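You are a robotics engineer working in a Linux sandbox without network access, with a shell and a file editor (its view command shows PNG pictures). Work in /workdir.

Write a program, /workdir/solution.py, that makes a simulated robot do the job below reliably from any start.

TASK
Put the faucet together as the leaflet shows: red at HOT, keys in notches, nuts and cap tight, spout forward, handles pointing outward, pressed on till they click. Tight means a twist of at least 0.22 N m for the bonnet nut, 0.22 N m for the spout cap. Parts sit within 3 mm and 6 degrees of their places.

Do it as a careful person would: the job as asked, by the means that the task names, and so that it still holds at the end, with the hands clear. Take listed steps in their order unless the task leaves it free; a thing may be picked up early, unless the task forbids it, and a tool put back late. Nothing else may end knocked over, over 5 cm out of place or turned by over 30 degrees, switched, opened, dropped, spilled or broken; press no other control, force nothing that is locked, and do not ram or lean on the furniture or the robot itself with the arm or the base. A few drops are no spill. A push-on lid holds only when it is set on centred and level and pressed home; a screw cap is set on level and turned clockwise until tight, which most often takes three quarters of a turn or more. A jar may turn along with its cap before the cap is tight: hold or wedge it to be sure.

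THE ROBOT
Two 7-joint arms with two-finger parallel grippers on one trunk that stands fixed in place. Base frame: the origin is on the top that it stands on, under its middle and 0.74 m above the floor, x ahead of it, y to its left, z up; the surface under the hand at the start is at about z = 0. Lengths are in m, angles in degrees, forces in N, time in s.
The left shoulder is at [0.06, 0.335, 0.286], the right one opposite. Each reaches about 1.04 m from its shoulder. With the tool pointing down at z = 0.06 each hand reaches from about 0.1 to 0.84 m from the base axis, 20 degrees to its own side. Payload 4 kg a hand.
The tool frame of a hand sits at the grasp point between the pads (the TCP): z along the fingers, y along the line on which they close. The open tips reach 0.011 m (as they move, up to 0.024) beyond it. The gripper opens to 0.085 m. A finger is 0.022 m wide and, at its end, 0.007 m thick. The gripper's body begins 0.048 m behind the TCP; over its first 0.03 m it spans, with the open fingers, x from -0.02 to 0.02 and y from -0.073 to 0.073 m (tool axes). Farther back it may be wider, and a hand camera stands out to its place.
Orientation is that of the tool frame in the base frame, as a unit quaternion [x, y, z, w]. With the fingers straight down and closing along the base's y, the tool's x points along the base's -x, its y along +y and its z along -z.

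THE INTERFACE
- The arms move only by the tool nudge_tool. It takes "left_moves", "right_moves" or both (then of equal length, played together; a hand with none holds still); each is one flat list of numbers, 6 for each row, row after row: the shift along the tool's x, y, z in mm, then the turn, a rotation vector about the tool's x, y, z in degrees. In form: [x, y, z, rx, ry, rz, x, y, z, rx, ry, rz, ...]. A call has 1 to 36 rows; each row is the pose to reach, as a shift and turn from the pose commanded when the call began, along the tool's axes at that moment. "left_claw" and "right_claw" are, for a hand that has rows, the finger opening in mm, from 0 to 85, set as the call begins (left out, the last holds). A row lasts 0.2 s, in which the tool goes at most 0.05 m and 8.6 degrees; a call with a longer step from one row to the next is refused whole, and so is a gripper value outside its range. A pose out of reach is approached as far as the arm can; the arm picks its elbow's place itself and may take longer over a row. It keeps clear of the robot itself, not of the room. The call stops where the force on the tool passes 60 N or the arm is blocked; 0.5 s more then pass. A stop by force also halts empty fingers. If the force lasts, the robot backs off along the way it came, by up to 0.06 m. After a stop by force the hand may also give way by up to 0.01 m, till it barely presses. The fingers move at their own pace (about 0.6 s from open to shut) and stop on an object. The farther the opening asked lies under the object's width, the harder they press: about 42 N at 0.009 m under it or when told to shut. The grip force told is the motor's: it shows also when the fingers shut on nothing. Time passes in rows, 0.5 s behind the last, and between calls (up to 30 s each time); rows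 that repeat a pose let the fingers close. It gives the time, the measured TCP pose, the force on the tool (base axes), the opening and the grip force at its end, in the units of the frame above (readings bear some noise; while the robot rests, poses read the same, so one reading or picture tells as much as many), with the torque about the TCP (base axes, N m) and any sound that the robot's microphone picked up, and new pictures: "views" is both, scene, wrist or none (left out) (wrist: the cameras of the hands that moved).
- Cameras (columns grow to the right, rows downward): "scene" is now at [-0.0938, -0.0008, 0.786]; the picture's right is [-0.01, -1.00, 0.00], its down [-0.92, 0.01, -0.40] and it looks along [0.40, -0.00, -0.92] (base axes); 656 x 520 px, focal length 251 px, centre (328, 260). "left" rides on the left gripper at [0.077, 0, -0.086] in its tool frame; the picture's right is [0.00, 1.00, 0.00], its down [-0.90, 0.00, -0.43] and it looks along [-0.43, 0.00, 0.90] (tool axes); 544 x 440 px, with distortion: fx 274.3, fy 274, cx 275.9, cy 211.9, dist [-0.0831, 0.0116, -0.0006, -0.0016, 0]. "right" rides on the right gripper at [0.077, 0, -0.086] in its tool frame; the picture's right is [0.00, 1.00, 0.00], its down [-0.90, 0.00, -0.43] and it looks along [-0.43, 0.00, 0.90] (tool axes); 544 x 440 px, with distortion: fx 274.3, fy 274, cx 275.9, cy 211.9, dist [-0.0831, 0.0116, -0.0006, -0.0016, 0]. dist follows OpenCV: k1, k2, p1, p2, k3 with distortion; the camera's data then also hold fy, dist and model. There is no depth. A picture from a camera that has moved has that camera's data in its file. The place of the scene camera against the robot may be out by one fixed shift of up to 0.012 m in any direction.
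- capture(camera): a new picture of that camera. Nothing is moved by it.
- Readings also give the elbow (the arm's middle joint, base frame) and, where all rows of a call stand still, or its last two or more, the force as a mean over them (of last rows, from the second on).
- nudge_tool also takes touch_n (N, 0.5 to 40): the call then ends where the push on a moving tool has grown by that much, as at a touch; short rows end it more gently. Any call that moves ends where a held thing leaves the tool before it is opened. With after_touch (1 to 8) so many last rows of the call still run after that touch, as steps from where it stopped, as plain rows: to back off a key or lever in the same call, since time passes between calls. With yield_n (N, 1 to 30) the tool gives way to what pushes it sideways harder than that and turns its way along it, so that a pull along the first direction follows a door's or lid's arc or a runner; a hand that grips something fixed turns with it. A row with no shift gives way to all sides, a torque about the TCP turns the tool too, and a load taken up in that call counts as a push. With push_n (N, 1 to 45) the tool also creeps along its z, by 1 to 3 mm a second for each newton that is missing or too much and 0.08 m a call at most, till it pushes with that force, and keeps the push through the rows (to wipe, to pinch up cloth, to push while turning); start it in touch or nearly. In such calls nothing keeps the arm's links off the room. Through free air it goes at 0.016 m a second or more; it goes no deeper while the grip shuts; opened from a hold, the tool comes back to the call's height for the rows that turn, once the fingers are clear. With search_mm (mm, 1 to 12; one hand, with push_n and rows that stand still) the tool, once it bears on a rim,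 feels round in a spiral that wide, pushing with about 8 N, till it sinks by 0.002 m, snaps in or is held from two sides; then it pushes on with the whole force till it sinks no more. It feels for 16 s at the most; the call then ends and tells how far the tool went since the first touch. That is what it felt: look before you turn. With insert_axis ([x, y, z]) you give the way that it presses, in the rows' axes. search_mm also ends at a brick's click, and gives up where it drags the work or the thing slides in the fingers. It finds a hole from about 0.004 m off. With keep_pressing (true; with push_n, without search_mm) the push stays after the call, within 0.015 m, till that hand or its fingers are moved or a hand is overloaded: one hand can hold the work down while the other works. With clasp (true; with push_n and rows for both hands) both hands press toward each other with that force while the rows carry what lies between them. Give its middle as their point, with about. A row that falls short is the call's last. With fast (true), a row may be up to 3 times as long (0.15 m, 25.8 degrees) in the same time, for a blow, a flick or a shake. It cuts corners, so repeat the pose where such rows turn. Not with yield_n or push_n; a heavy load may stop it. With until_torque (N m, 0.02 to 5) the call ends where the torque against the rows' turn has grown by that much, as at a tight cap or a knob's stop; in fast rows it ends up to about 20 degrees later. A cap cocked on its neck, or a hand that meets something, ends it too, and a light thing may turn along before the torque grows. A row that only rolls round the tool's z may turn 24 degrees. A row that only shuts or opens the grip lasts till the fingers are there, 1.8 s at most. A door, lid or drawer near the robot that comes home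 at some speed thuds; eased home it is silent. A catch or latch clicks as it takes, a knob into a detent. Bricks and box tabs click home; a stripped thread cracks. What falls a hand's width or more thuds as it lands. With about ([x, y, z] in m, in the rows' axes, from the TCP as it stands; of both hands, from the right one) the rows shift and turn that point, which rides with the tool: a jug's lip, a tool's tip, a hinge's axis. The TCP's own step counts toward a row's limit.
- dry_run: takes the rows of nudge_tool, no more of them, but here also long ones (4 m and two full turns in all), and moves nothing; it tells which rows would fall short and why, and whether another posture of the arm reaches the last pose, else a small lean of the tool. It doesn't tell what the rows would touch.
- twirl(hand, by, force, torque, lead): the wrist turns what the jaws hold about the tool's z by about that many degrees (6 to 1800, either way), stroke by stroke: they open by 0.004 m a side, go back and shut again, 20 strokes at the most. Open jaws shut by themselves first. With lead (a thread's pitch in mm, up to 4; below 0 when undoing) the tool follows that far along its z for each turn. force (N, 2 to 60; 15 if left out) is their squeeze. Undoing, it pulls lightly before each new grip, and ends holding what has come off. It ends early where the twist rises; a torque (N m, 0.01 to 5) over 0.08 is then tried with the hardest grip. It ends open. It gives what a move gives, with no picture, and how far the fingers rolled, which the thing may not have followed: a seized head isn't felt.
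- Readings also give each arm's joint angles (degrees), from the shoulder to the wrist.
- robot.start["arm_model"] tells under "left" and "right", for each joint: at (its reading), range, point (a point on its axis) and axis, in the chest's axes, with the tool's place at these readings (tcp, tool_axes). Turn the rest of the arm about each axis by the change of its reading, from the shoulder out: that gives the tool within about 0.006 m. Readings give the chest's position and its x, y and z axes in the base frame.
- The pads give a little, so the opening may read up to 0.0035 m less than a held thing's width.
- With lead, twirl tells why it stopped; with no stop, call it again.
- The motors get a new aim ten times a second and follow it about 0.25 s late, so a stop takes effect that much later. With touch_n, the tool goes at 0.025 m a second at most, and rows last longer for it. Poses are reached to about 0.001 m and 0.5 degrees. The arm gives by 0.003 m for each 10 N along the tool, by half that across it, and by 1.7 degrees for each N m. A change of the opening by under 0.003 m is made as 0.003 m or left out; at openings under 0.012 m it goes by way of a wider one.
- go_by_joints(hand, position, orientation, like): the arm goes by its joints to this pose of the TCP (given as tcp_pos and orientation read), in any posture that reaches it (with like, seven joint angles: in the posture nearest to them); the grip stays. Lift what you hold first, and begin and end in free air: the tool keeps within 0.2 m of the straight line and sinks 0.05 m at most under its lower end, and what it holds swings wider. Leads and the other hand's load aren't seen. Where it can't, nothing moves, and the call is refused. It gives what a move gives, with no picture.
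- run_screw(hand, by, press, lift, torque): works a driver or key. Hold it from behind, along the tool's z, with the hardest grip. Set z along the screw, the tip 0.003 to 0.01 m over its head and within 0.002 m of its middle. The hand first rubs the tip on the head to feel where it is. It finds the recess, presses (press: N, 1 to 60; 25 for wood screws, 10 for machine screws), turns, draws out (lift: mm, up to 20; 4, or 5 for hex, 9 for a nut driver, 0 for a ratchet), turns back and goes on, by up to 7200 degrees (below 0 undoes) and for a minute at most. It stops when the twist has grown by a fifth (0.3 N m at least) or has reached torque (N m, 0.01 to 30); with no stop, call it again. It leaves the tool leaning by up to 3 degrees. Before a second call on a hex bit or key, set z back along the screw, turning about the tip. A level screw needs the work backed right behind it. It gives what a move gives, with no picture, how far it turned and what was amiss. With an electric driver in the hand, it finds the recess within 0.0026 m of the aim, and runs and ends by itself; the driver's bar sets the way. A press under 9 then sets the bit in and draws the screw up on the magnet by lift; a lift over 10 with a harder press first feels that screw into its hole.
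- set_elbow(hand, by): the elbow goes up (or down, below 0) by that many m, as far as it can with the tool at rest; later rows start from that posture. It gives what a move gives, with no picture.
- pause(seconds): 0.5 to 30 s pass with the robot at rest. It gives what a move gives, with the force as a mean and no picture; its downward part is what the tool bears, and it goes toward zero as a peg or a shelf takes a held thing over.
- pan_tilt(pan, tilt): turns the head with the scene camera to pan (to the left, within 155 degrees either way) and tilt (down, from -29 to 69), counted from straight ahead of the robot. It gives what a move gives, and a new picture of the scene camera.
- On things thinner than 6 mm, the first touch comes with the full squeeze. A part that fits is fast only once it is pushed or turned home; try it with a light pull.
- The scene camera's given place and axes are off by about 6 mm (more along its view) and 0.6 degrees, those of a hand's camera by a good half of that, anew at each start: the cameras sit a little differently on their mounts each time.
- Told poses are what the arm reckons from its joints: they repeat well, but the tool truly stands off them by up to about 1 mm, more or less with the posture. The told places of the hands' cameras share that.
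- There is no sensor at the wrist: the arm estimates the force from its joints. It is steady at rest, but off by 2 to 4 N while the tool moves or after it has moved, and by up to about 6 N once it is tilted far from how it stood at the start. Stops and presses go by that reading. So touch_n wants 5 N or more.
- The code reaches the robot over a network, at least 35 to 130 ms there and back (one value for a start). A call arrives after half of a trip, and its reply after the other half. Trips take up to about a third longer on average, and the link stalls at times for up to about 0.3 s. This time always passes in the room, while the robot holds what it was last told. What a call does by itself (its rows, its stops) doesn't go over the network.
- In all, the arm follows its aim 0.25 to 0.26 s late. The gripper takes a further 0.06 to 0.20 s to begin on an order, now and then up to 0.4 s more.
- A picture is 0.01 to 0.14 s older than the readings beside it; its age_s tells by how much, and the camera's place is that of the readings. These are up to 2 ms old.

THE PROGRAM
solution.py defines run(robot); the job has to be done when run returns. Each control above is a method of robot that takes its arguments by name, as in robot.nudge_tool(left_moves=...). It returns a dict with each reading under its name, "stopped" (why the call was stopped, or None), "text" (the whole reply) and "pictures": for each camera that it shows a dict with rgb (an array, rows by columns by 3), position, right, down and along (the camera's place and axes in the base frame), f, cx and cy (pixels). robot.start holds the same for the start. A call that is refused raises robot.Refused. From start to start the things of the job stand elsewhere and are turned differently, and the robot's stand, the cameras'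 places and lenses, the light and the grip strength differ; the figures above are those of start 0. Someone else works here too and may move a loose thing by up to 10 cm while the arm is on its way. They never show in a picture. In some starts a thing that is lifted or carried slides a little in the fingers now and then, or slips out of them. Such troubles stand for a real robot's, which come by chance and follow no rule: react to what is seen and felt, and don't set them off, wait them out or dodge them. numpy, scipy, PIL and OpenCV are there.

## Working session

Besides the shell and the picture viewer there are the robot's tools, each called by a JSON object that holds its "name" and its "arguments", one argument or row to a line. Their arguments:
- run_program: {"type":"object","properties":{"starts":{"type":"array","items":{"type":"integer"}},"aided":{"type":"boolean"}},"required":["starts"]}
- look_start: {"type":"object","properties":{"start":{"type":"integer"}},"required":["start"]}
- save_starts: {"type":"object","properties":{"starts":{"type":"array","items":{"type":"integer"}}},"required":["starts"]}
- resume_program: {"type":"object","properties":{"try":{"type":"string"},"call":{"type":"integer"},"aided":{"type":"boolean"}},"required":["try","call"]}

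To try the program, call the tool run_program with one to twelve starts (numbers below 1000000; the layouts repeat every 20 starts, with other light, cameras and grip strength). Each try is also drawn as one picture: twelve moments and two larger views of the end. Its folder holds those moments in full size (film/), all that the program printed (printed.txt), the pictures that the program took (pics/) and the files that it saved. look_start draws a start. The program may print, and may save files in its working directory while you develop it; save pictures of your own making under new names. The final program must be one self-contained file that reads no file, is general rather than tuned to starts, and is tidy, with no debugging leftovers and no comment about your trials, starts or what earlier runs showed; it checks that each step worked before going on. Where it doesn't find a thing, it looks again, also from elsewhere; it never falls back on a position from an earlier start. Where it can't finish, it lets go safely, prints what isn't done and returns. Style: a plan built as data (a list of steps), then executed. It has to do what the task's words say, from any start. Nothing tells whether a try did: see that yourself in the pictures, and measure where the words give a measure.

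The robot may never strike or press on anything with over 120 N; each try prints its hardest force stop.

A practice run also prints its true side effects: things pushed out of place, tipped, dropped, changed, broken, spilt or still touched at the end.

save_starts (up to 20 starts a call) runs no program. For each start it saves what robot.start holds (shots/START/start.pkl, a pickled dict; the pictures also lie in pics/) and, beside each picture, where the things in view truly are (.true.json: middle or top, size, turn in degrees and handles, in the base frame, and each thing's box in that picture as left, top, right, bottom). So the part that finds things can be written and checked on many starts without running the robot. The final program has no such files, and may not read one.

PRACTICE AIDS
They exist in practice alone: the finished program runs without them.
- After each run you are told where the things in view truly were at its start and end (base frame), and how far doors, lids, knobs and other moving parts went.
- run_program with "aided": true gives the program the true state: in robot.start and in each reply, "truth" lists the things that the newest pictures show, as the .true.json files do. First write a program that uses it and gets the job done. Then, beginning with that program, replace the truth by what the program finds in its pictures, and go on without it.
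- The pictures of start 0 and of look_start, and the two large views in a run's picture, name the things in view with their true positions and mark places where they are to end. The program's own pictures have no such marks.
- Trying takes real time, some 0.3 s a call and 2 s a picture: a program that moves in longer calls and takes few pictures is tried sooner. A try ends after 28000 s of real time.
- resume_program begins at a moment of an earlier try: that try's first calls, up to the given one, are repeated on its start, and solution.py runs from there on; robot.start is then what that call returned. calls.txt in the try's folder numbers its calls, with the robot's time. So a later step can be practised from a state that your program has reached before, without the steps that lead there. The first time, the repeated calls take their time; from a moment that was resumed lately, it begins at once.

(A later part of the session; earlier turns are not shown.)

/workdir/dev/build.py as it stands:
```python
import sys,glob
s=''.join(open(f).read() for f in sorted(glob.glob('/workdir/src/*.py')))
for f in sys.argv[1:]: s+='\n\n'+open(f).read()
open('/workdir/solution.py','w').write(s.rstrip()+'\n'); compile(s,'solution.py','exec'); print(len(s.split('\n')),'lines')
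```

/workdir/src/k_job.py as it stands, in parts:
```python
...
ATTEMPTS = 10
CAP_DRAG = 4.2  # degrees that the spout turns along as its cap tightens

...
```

{"name": "run_program", "arguments": {
  "starts": [802,803,808,809,810,818]
}}

```text
start 802: the program ran to its end; ended at 1036 s after 350 calls; force stops 0; side effects: none; picture: runs/029_start802/film.png
truly, at the start (base frame, m): red cartridge middle [0.435, 0.463, 0.031], turned -40.0 degrees; blue cartridge middle [0.129, 0.154, 0.031], turned -141.0 degrees; diverter valve middle [0.252, 0.15, 0.029], turned -122.0 degrees; bearing ring middle [0.2, -0.036, 0.004], turned 73.0 degrees; spout middle [0.347, 0.379, 0.059], turned -90.0 degrees; bonnet nut middle [0.434, 0.242, 0.021], turned -70.0 degrees; hot handle middle [0.408, 0.304, 0.026], turned 0.0 degrees; bonnet nut middle [0.365, 0.229, 0.021], turned 90.0 degrees; cold handle middle [0.296, 0.299, 0.026], turned -14.0 degrees; spout cap middle [0.209, 0.203, 0.026], turned 68.0 degrees; faucet body middle [0.4, -0.11, 0.071], turned -90.0 degrees; leaflet middle [0.592, 0.217, 0.133], turned -90.0 degrees; faucet parts board middle [0.327, 0.263, 0.031], turned -90.0 degrees
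truly, at the end (base frame, m): bearing ring middle [0.4, -0.111, 0.076], turned 41.0 degrees; spout middle [0.312, -0.111, 0.13], turned -90.0 degrees; bonnet nut middle [0.4, -0.212, 0.1], turned -44.0 degrees; hot handle middle [0.399, 0.018, 0.13], turned -90.0 degrees; bonnet nut middle [0.4, -0.009, 0.1], turned 82.0 degrees; cold handle middle [0.4, -0.239, 0.13], turned 90.0 degrees; spout cap middle [0.4, -0.11, 0.147], turned 56.0 degrees
bearing ring over the post: the bearing ring is not where it was
The faucet is put together.

start 803: the program ran to its end; ended at 1110 s after 379 calls; force stops 0; side effects: none; picture: runs/029_start803/film.png
truly, at the start (base frame, m): red cartridge middle [0.223, 0.103, 0.04], turned 105.0 degrees; blue cartridge middle [0.426, 0.021, 0.019], turned 176.0 degrees; diverter valve middle [0.294, 0.136, 0.029], turned -65.0 degrees; bearing ring middle [0.131, 0.105, 0.004], turned -32.0 degrees; spout middle [0.34, 0.396, 0.036], turned 30.0 degrees; bonnet nut middle [0.436, 0.178, 0.021], turned 56.0 degrees; hot handle middle [0.431, 0.252, 0.026], turned -23.0 degrees; bonnet nut middle [0.348, 0.145, 0.021], turned -73.0 degrees; cold handle middle [0.28, 0.24, 0.026], turned 0.0 degrees; spout cap middle [0.226, 0.161, 0.026], turned 102.0 degrees; faucet body middle [0.4, -0.16, 0.071], turned -90.0 degrees; leaflet middle [0.594, 0.18, 0.133], turned -90.0 degrees; faucet parts board middle [0.335, 0.2, 0.031], turned -90.0 degrees
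truly, at the end (base frame, m): spout middle [0.312, -0.162, 0.13], turned -89.0 degrees; bonnet nut middle [0.4, -0.262, 0.1], turned 35.0 degrees; hot handle middle [0.401, -0.032, 0.13], turned -90.0 degrees; bonnet nut middle [0.4, -0.059, 0.1], turned -140.0 degrees; cold handle middle [0.4, -0.288, 0.13], turned 90.0 degrees; spout cap middle [0.4, -0.16, 0.147], turned 38.0 degrees
The faucet is put together.

start 808: the program ran to its end; ended at 1185 s after 413 calls; force stops 0; side effects: none; picture: runs/029_start808/film.png
truly, at the start (base frame, m): red cartridge middle [0.137, 0.167, 0.031], turned 146.0 degrees; blue cartridge middle [0.222, 0.074, 0.031], turned 19.0 degrees; diverter valve middle [0.435, 0.448, 0.02], turned 15.0 degrees; bearing ring middle [0.184, 0.296, 0.011], turned -104.0 degrees; spout middle [0.356, 0.365, 0.059], turned -90.0 degrees; bonnet nut middle [0.435, 0.209, 0.021], turned 45.0 degrees; hot handle middle [0.44, 0.287, 0.026], turned 0.0 degrees; bonnet nut middle [0.356, 0.166, 0.021], turned 34.0 degrees; cold handle middle [0.28, 0.29, 0.026], turned 0.0 degrees; spout cap middle [0.235, 0.153, 0.026], turned 99.0 degrees; faucet body middle [0.4, -0.11, 0.071], turned -90.0 degrees; leaflet middle [0.598, 0.208, 0.133], turned -90.0 degrees; faucet parts board middle [0.335, 0.25, 0.031], turned -90.0 degrees
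truly, at the end (base frame, m): bearing ring middle [0.4, -0.11, 0.076], turned -82.0 degrees; spout middle [0.312, -0.113, 0.13], turned -89.0 degrees; bonnet nut middle [0.4, -0.211, 0.1], turned 71.0 degrees; hot handle middle [0.4, 0.019, 0.13], turned -89.0 degrees; bonnet nut middle [0.4, -0.008, 0.1], turned -27.0 degrees; cold handle middle [0.4, -0.238, 0.13], turned 90.0 degrees; spout cap middle [0.4, -0.11, 0.147], turned 96.0 degrees
bearing ring over the post: the right arm was stopped: stopped (right hand): the held thing left the tool; the commanded pose is now the measured one
red handle clicked on at HOT, outward: the red handle did not come along
red handle clicked on at HOT, outward: the red handle did not come along
The faucet is put together.

start 809: the program ran to its end; ended at 1416 s after 482 calls; force stops 0; side effects: none; picture: runs/029_start809/film.png
truly, at the start (base frame, m): red cartridge middle [0.333, -0.035, 0.012], turned 2.0 degrees; blue cartridge middle [0.362, 0.048, 0.04], turned -140.0 degrees; diverter valve middle [0.125, -0.06, 0.02], turned -86.0 degrees; bearing ring middle [0.25, 0.126, 0.013], turned 146.0 degrees; spout middle [0.337, 0.269, 0.059], turned -88.0 degrees; bonnet nut middle [0.418, 0.119, 0.021], turned -121.0 degrees; hot handle middle [0.399, 0.196, 0.026], turned 2.0 degrees; bonnet nut middle [0.339, 0.143, 0.021], turned 98.0 degrees; cold handle middle [0.263, 0.192, 0.026], turned 2.0 degrees; spout cap middle [0.268, 0.054, 0.026], turned 62.0 degrees; leaflet middle [0.587, 0.062, 0.133], turned -88.0 degrees; faucet parts board middle [0.319, 0.154, 0.031], turned -88.0 degrees; faucet body middle [0.4, -0.21, 0.071], turned -90.0 degrees
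truly, at the end (base frame, m): bearing ring middle [0.4, -0.209, 0.076], turned 98.0 degrees; spout middle [0.312, -0.211, 0.13], turned -90.0 degrees; bonnet nut middle [0.4, -0.108, 0.1], turned 177.0 degrees; hot handle middle [0.4, -0.081, 0.13], turned -90.0 degrees; bonnet nut middle [0.4, -0.311, 0.1], turned -49.0 degrees; cold handle middle [0.4, -0.338, 0.13], turned 90.0 degrees; spout cap middle [0.4, -0.21, 0.147], turned 72.0 degrees
bonnet nut tight at COLD: the right arm was stopped: stopped (right hand): the held thing left the tool; the commanded pose is now the measured one
diverter into the post: the left arm was stopped: stopped (left hand): the held thing left the tool; the commanded pose is now the measured one
diverter into the post: the diverter has moved
The faucet is put together.

start 810: the program ran to its end; ended at 1031 s after 343 calls; force stops 0; side effects: none; picture: runs/029_start810/film.png
truly, at the start (base frame, m): red cartridge middle [0.117, 0.018, 0.031], turned -100.0 degrees; blue cartridge middle [0.43, 0.357, 0.031], turned 171.0 degrees; diverter valve middle [0.176, -0.115, 0.02], turned 98.0 degrees; bearing ring middle [0.378, -0.014, 0.009], turned -3.0 degrees; spout middle [0.356, 0.265, 0.059], turned -90.0 degrees; bonnet nut middle [0.454, 0.068, 0.021], turned -55.0 degrees; hot handle middle [0.416, 0.19, 0.026], turned 0.0 degrees; bonnet nut middle [0.385, 0.116, 0.021], turned 4.0 degrees; cold handle middle [0.291, 0.15, 0.026], turned -13.0 degrees; spout cap middle [0.208, 0.124, 0.026], turned 93.0 degrees; leaflet middle [0.594, 0.13, 0.133], turned -90.0 degrees; faucet parts board middle [0.335, 0.15, 0.031], turned -90.0 degrees; faucet body middle [0.4, -0.21, 0.071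], turned -90.0 degrees
truly, at the end (base frame, m): red cartridge middle [0.401, -0.11, 0.103], turned -89.0 degrees; bearing ring middle [0.401, -0.21, 0.076], turned -68.0 degrees; spout middle [0.312, -0.212, 0.13], turned -89.0 degrees; bonnet nut middle [0.4, -0.108, 0.1], turned -120.0 degrees; hot handle middle [0.4, -0.081, 0.13], turned -89.0 degrees; bonnet nut middle [0.4, -0.311, 0.1], turned -17.0 degrees; cold handle middle [0.4, -0.339, 0.13], turned 90.0 degrees; spout cap middle [0.4, -0.21, 0.147], turned 32.0 degrees
The faucet is put together.

start 818: the program ran to its end; ended at 1227 s after 456 calls; force stops 0; side effects: none; picture: runs/029_start818/film.png
truly, at the start (base frame, m): red cartridge middle [0.288, 0.059, 0.04], turned 78.0 degrees; blue cartridge middle [0.17, -0.13, 0.031], turned 157.0 degrees; diverter valve middle [0.328, 0.049, 0.029], turned -155.0 degrees; bearing ring middle [0.137, -0.022, 0.004], turned 173.0 degrees; spout middle [0.366, 0.342, 0.036], turned -27.0 degrees; bonnet nut middle [0.456, 0.082, 0.021], turned 138.0 degrees; hot handle middle [0.416, 0.19, 0.026], turned 0.0 degrees; bonnet nut middle [0.388, 0.088, 0.021], turned -103.0 degrees; cold handle middle [0.28, 0.19, 0.026], turned 0.0 degrees; spout cap middle [0.265, 0.129, 0.026], turned -65.0 degrees; faucet body middle [0.4, -0.21, 0.071], turned -90.0 degrees; leaflet middle [0.596, 0.138, 0.133], turned -89.0 degrees; faucet parts board middle [0.335, 0.15, 0.031], turned -90.0 degrees
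truly, at the end (base frame, m): spout middle [0.312, -0.212, 0.13], turned -89.0 degrees; bonnet nut middle [0.4, -0.311, 0.1], turned 33.0 degrees; hot handle middle [0.401, -0.081, 0.13], turned -90.0 degrees; bonnet nut middle [0.4, -0.108, 0.1], turned -125.0 degrees; cold handle middle [0.4, -0.338, 0.13], turned 90.0 degrees; spout cap middle [0.4, -0.21, 0.147], turned -27.0 degrees
spout cap tight: the right arm was stopped: stopped (right hand): the held thing left the tool; the commanded pose is now the measured one
blue handle clicked on at COLD, outward: the right arm was stopped: stopped (right hand): the held thing left the tool; the commanded pose is now the measured one
The faucet is put together.
```

```bash
cd /workdir && sed -i 's/^CAP_DRAG = 4.2/CAP_DRAG = 3.6/' src/k_job.py && python3 dev/build.py && diff solution.py dev/final_028.py
```

```text
2238 lines
2072d2071
< CAP_DRAG = 3.6  # degrees that the spout turns along as its cap tightens
2221c2220
<     Step('spout over the post', (Job.fit,), 'spout', POST, 80, yaw=180 + CAP_DRAG, leeway=20),
---
>     Step('spout over the post', (Job.fit,), 'spout', POST, 80, yaw=183, leeway=20),
```

{"name": "run_program", "arguments": {
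  "starts": [900,905,906,912,916]
}}

```text
start 900: the program ran to its end; ended at 1615 s after 592 calls; force stops 0; side effects: none; picture: runs/030_start900/film.png
truly, at the start (base frame, m): red cartridge middle [0.168, -0.235, 0.031], turned -60.0 degrees; blue cartridge middle [0.193, 0.121, 0.04], turned -6.0 degrees; bearing ring middle [0.17, -0.031, 0.013], turned 165.0 degrees; spout middle [0.261, 0.301, 0.032], turned 79.0 degrees; bonnet nut middle [0.377, 0.074, 0.021], turned -170.0 degrees; hot handle middle [0.366, 0.14, 0.026], turned 0.0 degrees; bonnet nut middle [0.323, 0.065, 0.021], turned 90.0 degrees; cold handle middle [0.1, 0.167, 0.013], turned -92.0 degrees; spout cap middle [0.262, 0.047, 0.026], turned -21.0 degrees; leaflet middle [0.544, 0.08, 0.133], turned -90.0 degrees; faucet body middle [0.35, -0.26, 0.071], turned -90.0 degrees; faucet parts board middle [0.285, 0.1, 0.031], turned -90.0 degrees
truly, at the end (base frame, m): blue cartridge middle [0.35, -0.359, 0.103], turned 90.0 degrees; bearing ring middle [0.35, -0.26, 0.076], turned -136.0 degrees; spout middle [0.262, -0.26, 0.13], turned -91.0 degrees; bonnet nut middle [0.35, -0.361, 0.1], turned 71.0 degrees; hot handle middle [0.351, -0.132, 0.13], turned -90.0 degrees; bonnet nut middle [0.35, -0.158, 0.1], turned 73.0 degrees; cold handle middle [0.35, -0.388, 0.13], turned 90.0 degrees; spout cap middle [0.35, -0.26, 0.147], turned -38.0 degrees
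bonnet nut tight at COLD: the right arm was stopped: stopped (right hand): the held thing left the tool; the commanded pose is now the measured one
blue handle clicked on at COLD, outward: the right arm was stopped: stopped (right hand): the held thing left the tool; the commanded pose is now the measured one
blue handle clicked on at COLD, outward: the left arm was stopped: stopped (left hand): the held thing left the tool; the commanded pose is now the measured one
blue handle clicked on at COLD, outward: the right arm was stopped: stopped (right hand): the held thing left the tool; the commanded pose is now the measured one
blue handle clicked on at COLD, outward: the left arm was stopped: stopped (left hand): the held thing left the tool; the commanded pose is now the measured one
blue handle clicked on at COLD, outward: the left arm was stopped: stopped (left hand): the held thing left the tool; the commanded pose is now the measured one
The faucet is put together.

start 905: the program ran to its end; ended at 1026 s after 345 calls; force stops 0; side effects: none; picture: runs/030_start905/film.png
truly, at the start (base frame, m): red cartridge middle [0.058, -0.113, 0.031], turned 139.0 degrees; blue cartridge middle [0.25, 0.07, 0.04], turned 101.0 degrees; diverter valve middle [0.438, 0.013, 0.029], turned -44.0 degrees; bearing ring middle [0.198, -0.13, 0.004], turned -132.0 degrees; spout middle [0.356, 0.265, 0.059], turned -90.0 degrees; bonnet nut middle [0.443, 0.083, 0.021], turned -178.0 degrees; hot handle middle [0.416, 0.19, 0.026], turned 0.0 degrees; bonnet nut middle [0.384, 0.05, 0.021], turned 172.0 degrees; cold handle middle [0.218, 0.18, 0.026], turned -166.0 degrees; spout cap middle [0.297, 0.115, 0.026], turned 90.0 degrees; faucet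 body middle [0.4, -0.21, 0.071], turned -90.0 degrees; leaflet middle [0.594, 0.13, 0.133], turned -90.0 degrees; faucet parts board middle [0.335, 0.15, 0.031], turned -90.0 degrees
truly, at the end (base frame, m): spout middle [0.312, -0.211, 0.13], turned -90.0 degrees; bonnet nut middle [0.4, -0.311, 0.1], turned 115.0 degrees; hot handle middle [0.4, -0.082, 0.13], turned -90.0 degrees; bonnet nut middle [0.399, -0.108, 0.1], turned 137.0 degrees; cold handle middle [0.4, -0.339, 0.13], turned 90.0 degrees; spout cap middle [0.4, -0.21, 0.147], turned 94.0 degrees
bonnet nut tight at COLD: the bonnet nut has moved
The faucet is put together.

start 906: the program ran to its end; ended at 1109 s after 378 calls; force stops 0; side effects: none; picture: runs/030_start906/film.png
truly, at the start (base frame, m): red cartridge middle [0.521, 0.329, 0.031], turned -127.0 degrees; blue cartridge middle [0.456, 0.029, 0.04], turned -179.0 degrees; diverter valve middle [0.344, 0.27, 0.029], turned 32.0 degrees; bearing ring middle [0.145, 0.096, 0.004], turned 16.0 degrees; spout middle [0.496, 0.211, 0.059], turned -137.0 degrees; bonnet nut middle [0.361, 0.031, 0.021], turned 38.0 degrees; hot handle middle [0.483, 0.116, 0.026], turned -47.0 degrees; bonnet nut middle [0.398, 0.096, 0.021], turned 43.0 degrees; cold handle middle [0.389, 0.216, 0.026], turned -47.0 degrees; spout cap middle [0.278, 0.098, 0.026], turned -31.0 degrees; leaflet middle [0.582, -0.045, 0.133], turned -135.0 degrees; faucet parts board middle [0.398, 0.148, 0.031], turned -137.0 degrees; faucet body middle [0.205, -0.149, 0.071], turned -135.0 degrees
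truly, at the end (base frame, m): bearing ring middle [0.205, -0.148, 0.076], turned 16.0 degrees; spout middle [0.142, -0.086, 0.13], turned -135.0 degrees; bonnet nut middle [0.277, -0.077, 0.1], turned 0.0 degrees; hot handle middle [0.296, -0.058, 0.13], turned -135.0 degrees; bonnet nut middle [0.133, -0.22, 0.1], turned 0.0 degrees; cold handle middle [0.114, -0.239, 0.13], turned 45.0 degrees; spout cap middle [0.205, -0.148, 0.147], turned -89.0 degrees
spout cap tight: the spout cap did not come along
The faucet is put together.

start 912: the program ran to its end; ended at 959 s after 329 calls; force stops 0; side effects: none; picture: runs/030_start912/film.png
truly, at the start (base frame, m): red cartridge middle [0.301, 0.072, 0.04], turned 120.0 degrees; blue cartridge middle [0.462, 0.021, 0.04], turned -52.0 degrees; bearing ring middle [0.256, -0.127, 0.004], turned 132.0 degrees; spout middle [0.356, 0.265, 0.059], turned -90.0 degrees; bonnet nut middle [0.448, 0.083, 0.021], turned 41.0 degrees; hot handle middle [0.416, 0.19, 0.026], turned 0.0 degrees; bonnet nut middle [0.326, 0.171, 0.021], turned 65.0 degrees; cold handle middle [0.196, 0.224, 0.026], turned -63.0 degrees; spout cap middle [0.233, 0.105, 0.026], turned -105.0 degrees; faucet body middle [0.4, -0.21, 0.071], turned -90.0 degrees; leaflet middle [0.594, 0.13, 0.133], turned -90.0 degrees; faucet parts board middle [0.335, 0.15, 0.031], turned -90.0 degrees
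truly, at the end (base frame, m): bearing ring middle [0.401, -0.21, 0.076], turned -169.0 degrees; spout middle [0.312, -0.209, 0.13], turned -91.0 degrees; bonnet nut middle [0.4, -0.108, 0.1], turned -8.0 degrees; hot handle middle [0.4, -0.081, 0.13], turned -91.0 degrees; bonnet nut middle [0.4, -0.311, 0.1], turned -1.0 degrees; cold handle middle [0.4, -0.338, 0.13], turned 90.0 degrees; spout cap middle [0.4, -0.21, 0.147], turned -149.0 degrees
The faucet is put together.

start 916: the program ran to its end; ended at 921 s after 321 calls; force stops 0; side effects: none; picture: runs/030_start916/film.png
truly, at the start (base frame, m): red cartridge middle [0.227, 0.474, 0.031], turned 19.0 degrees; blue cartridge middle [0.517, 0.253, 0.04], turned -6.0 degrees; diverter valve middle [0.583, 0.392, 0.029], turned 75.0 degrees; bearing ring middle [0.65, 0.561, 0.004], turned 18.0 degrees; spout middle [0.652, 0.43, 0.059], turned -135.0 degrees; bonnet nut middle [0.611, 0.259, 0.021], turned 45.0 degrees; hot handle middle [0.641, 0.335, 0.026], turned -45.0 degrees; bonnet nut middle [0.448, 0.268, 0.021], turned 49.0 degrees; cold handle middle [0.519, 0.479, 0.026], turned -35.0 degrees; spout cap middle [0.484, 0.339, 0.026], turned 134.0 degrees; faucet body middle [0.346, 0.064, 0.071], turned -135.0 degrees; faucet parts board middle [0.555, 0.364, 0.031], turned -135.0 degrees; leaflet middle [0.728, 0.164, 0.133], turned -134.0 degrees
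truly, at the end (base frame, m): bearing ring middle [0.346, 0.064, 0.076], turned -49.0 degrees; spout middle [0.284, 0.126, 0.13], turned -135.0 degrees; bonnet nut middle [0.274, -0.008, 0.1], turned -5.0 degrees; hot handle middle [0.437, 0.155, 0.13], turned -135.0 degrees; bonnet nut middle [0.418, 0.136, 0.1], turned 40.0 degrees; cold handle middle [0.255, -0.027, 0.13], turned 45.0 degrees; spout cap middle [0.346, 0.064, 0.147], turned 142.0 degrees
The faucet is put together.
```

View /workdir/runs/030_start900/film.png

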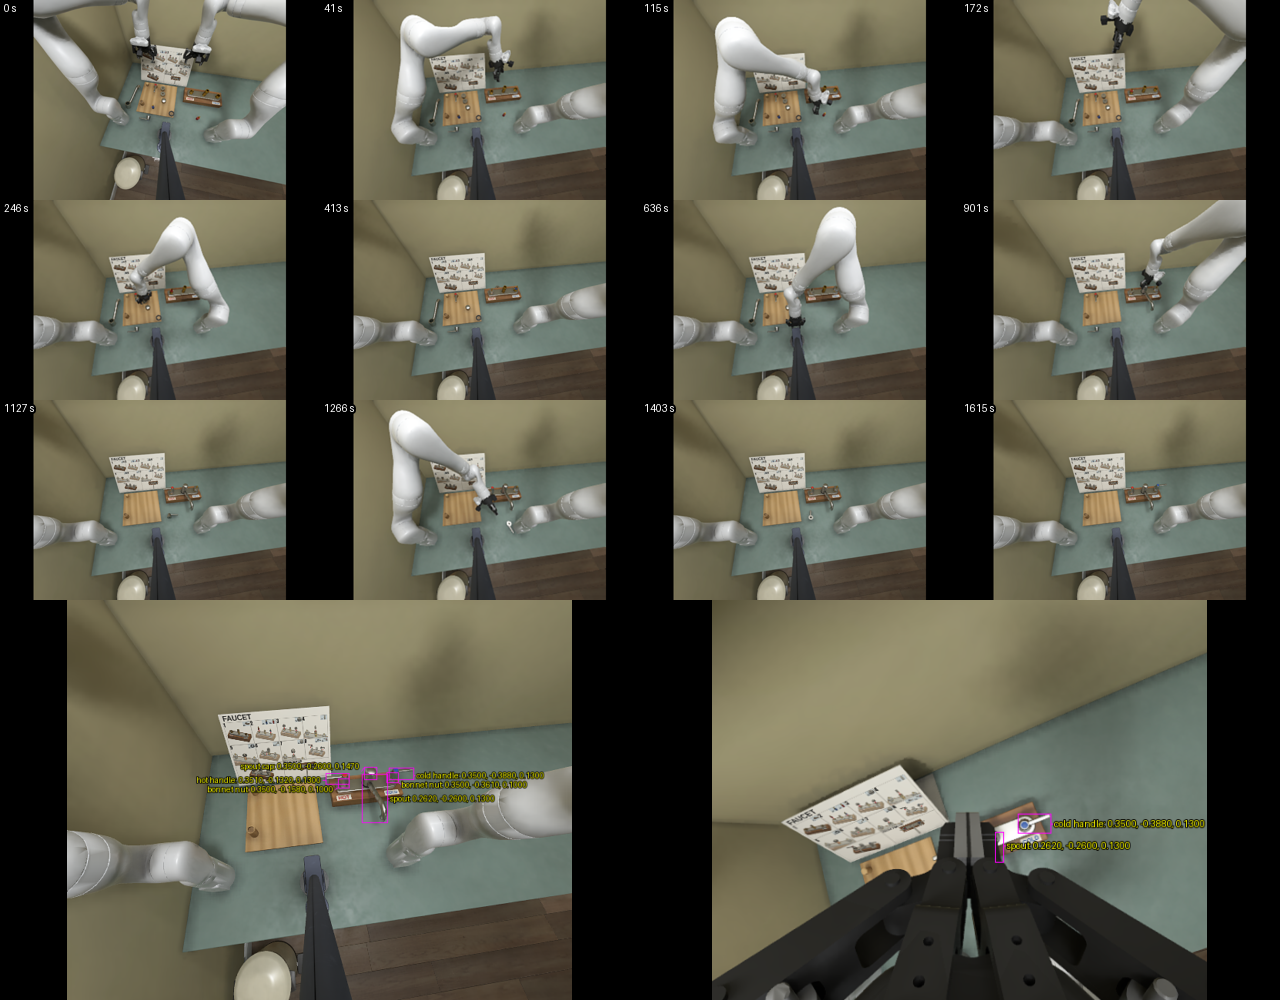

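```bash
cd /workdir && cmp solution.py runs/030_start900/solution.py && echo "same as tried" && grep -n -E "^(import|from) " solution.py && grep -c -E "pickle|imwrite|truth|[^_]open\(" solution.py; tail -12 solution.py; for s in 029_start803 029_start808 029_start809 029_start810 029_start818 030_start900 030_start905 030_start906 030_start912 030_start916; do echo $s left_tool=$(grep -c -E "left the tool|slipped" runs/$s/printed.txt) not_along=$(grep -c "come along" runs/$s/printed.txt) moved=$(grep -c -E "has moved|not where" runs/$s/printed.txt); done
```

```text
same as tried
9:import itertools
10:from copy import copy
11:from dataclasses import dataclass
12:from functools import cached_property, lru_cache
14:import cv2
15:import numpy as np
16:from scipy.interpolate import PchipInterpolator
17:from scipy.linalg import block_diag
18:from scipy.spatial.transform import Rotation
0
    Step('hands clear', (Job.clear,)),
]


def run(robot):
    job = Job(robot)
    for index, step in enumerate(PLAN):
        if not job.carry_out(step):
            job.carry_out(PLAN[-1])
            print('Not done:', '; '.join(left.words for left in PLAN[index:-1] or [step]))
            return
    print('The faucet is put together.')
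029_start803 left_tool=0 not_along=0 moved=0
029_start808 left_tool=1 not_along=2 moved=0
029_start809 left_tool=2 not_along=0 moved=1
029_start810 left_tool=0 not_along=0 moved=0
029_start818 left_tool=2 not_along=0 moved=0
030_start900 left_tool=6 not_along=0 moved=0
030_start905 left_tool=0 not_along=0 moved=1
030_start906 left_tool=0 not_along=1 moved=0
030_start912 left_tool=0 not_along=0 moved=0
030_start916 left_tool=0 not_along=0 moved=0
```

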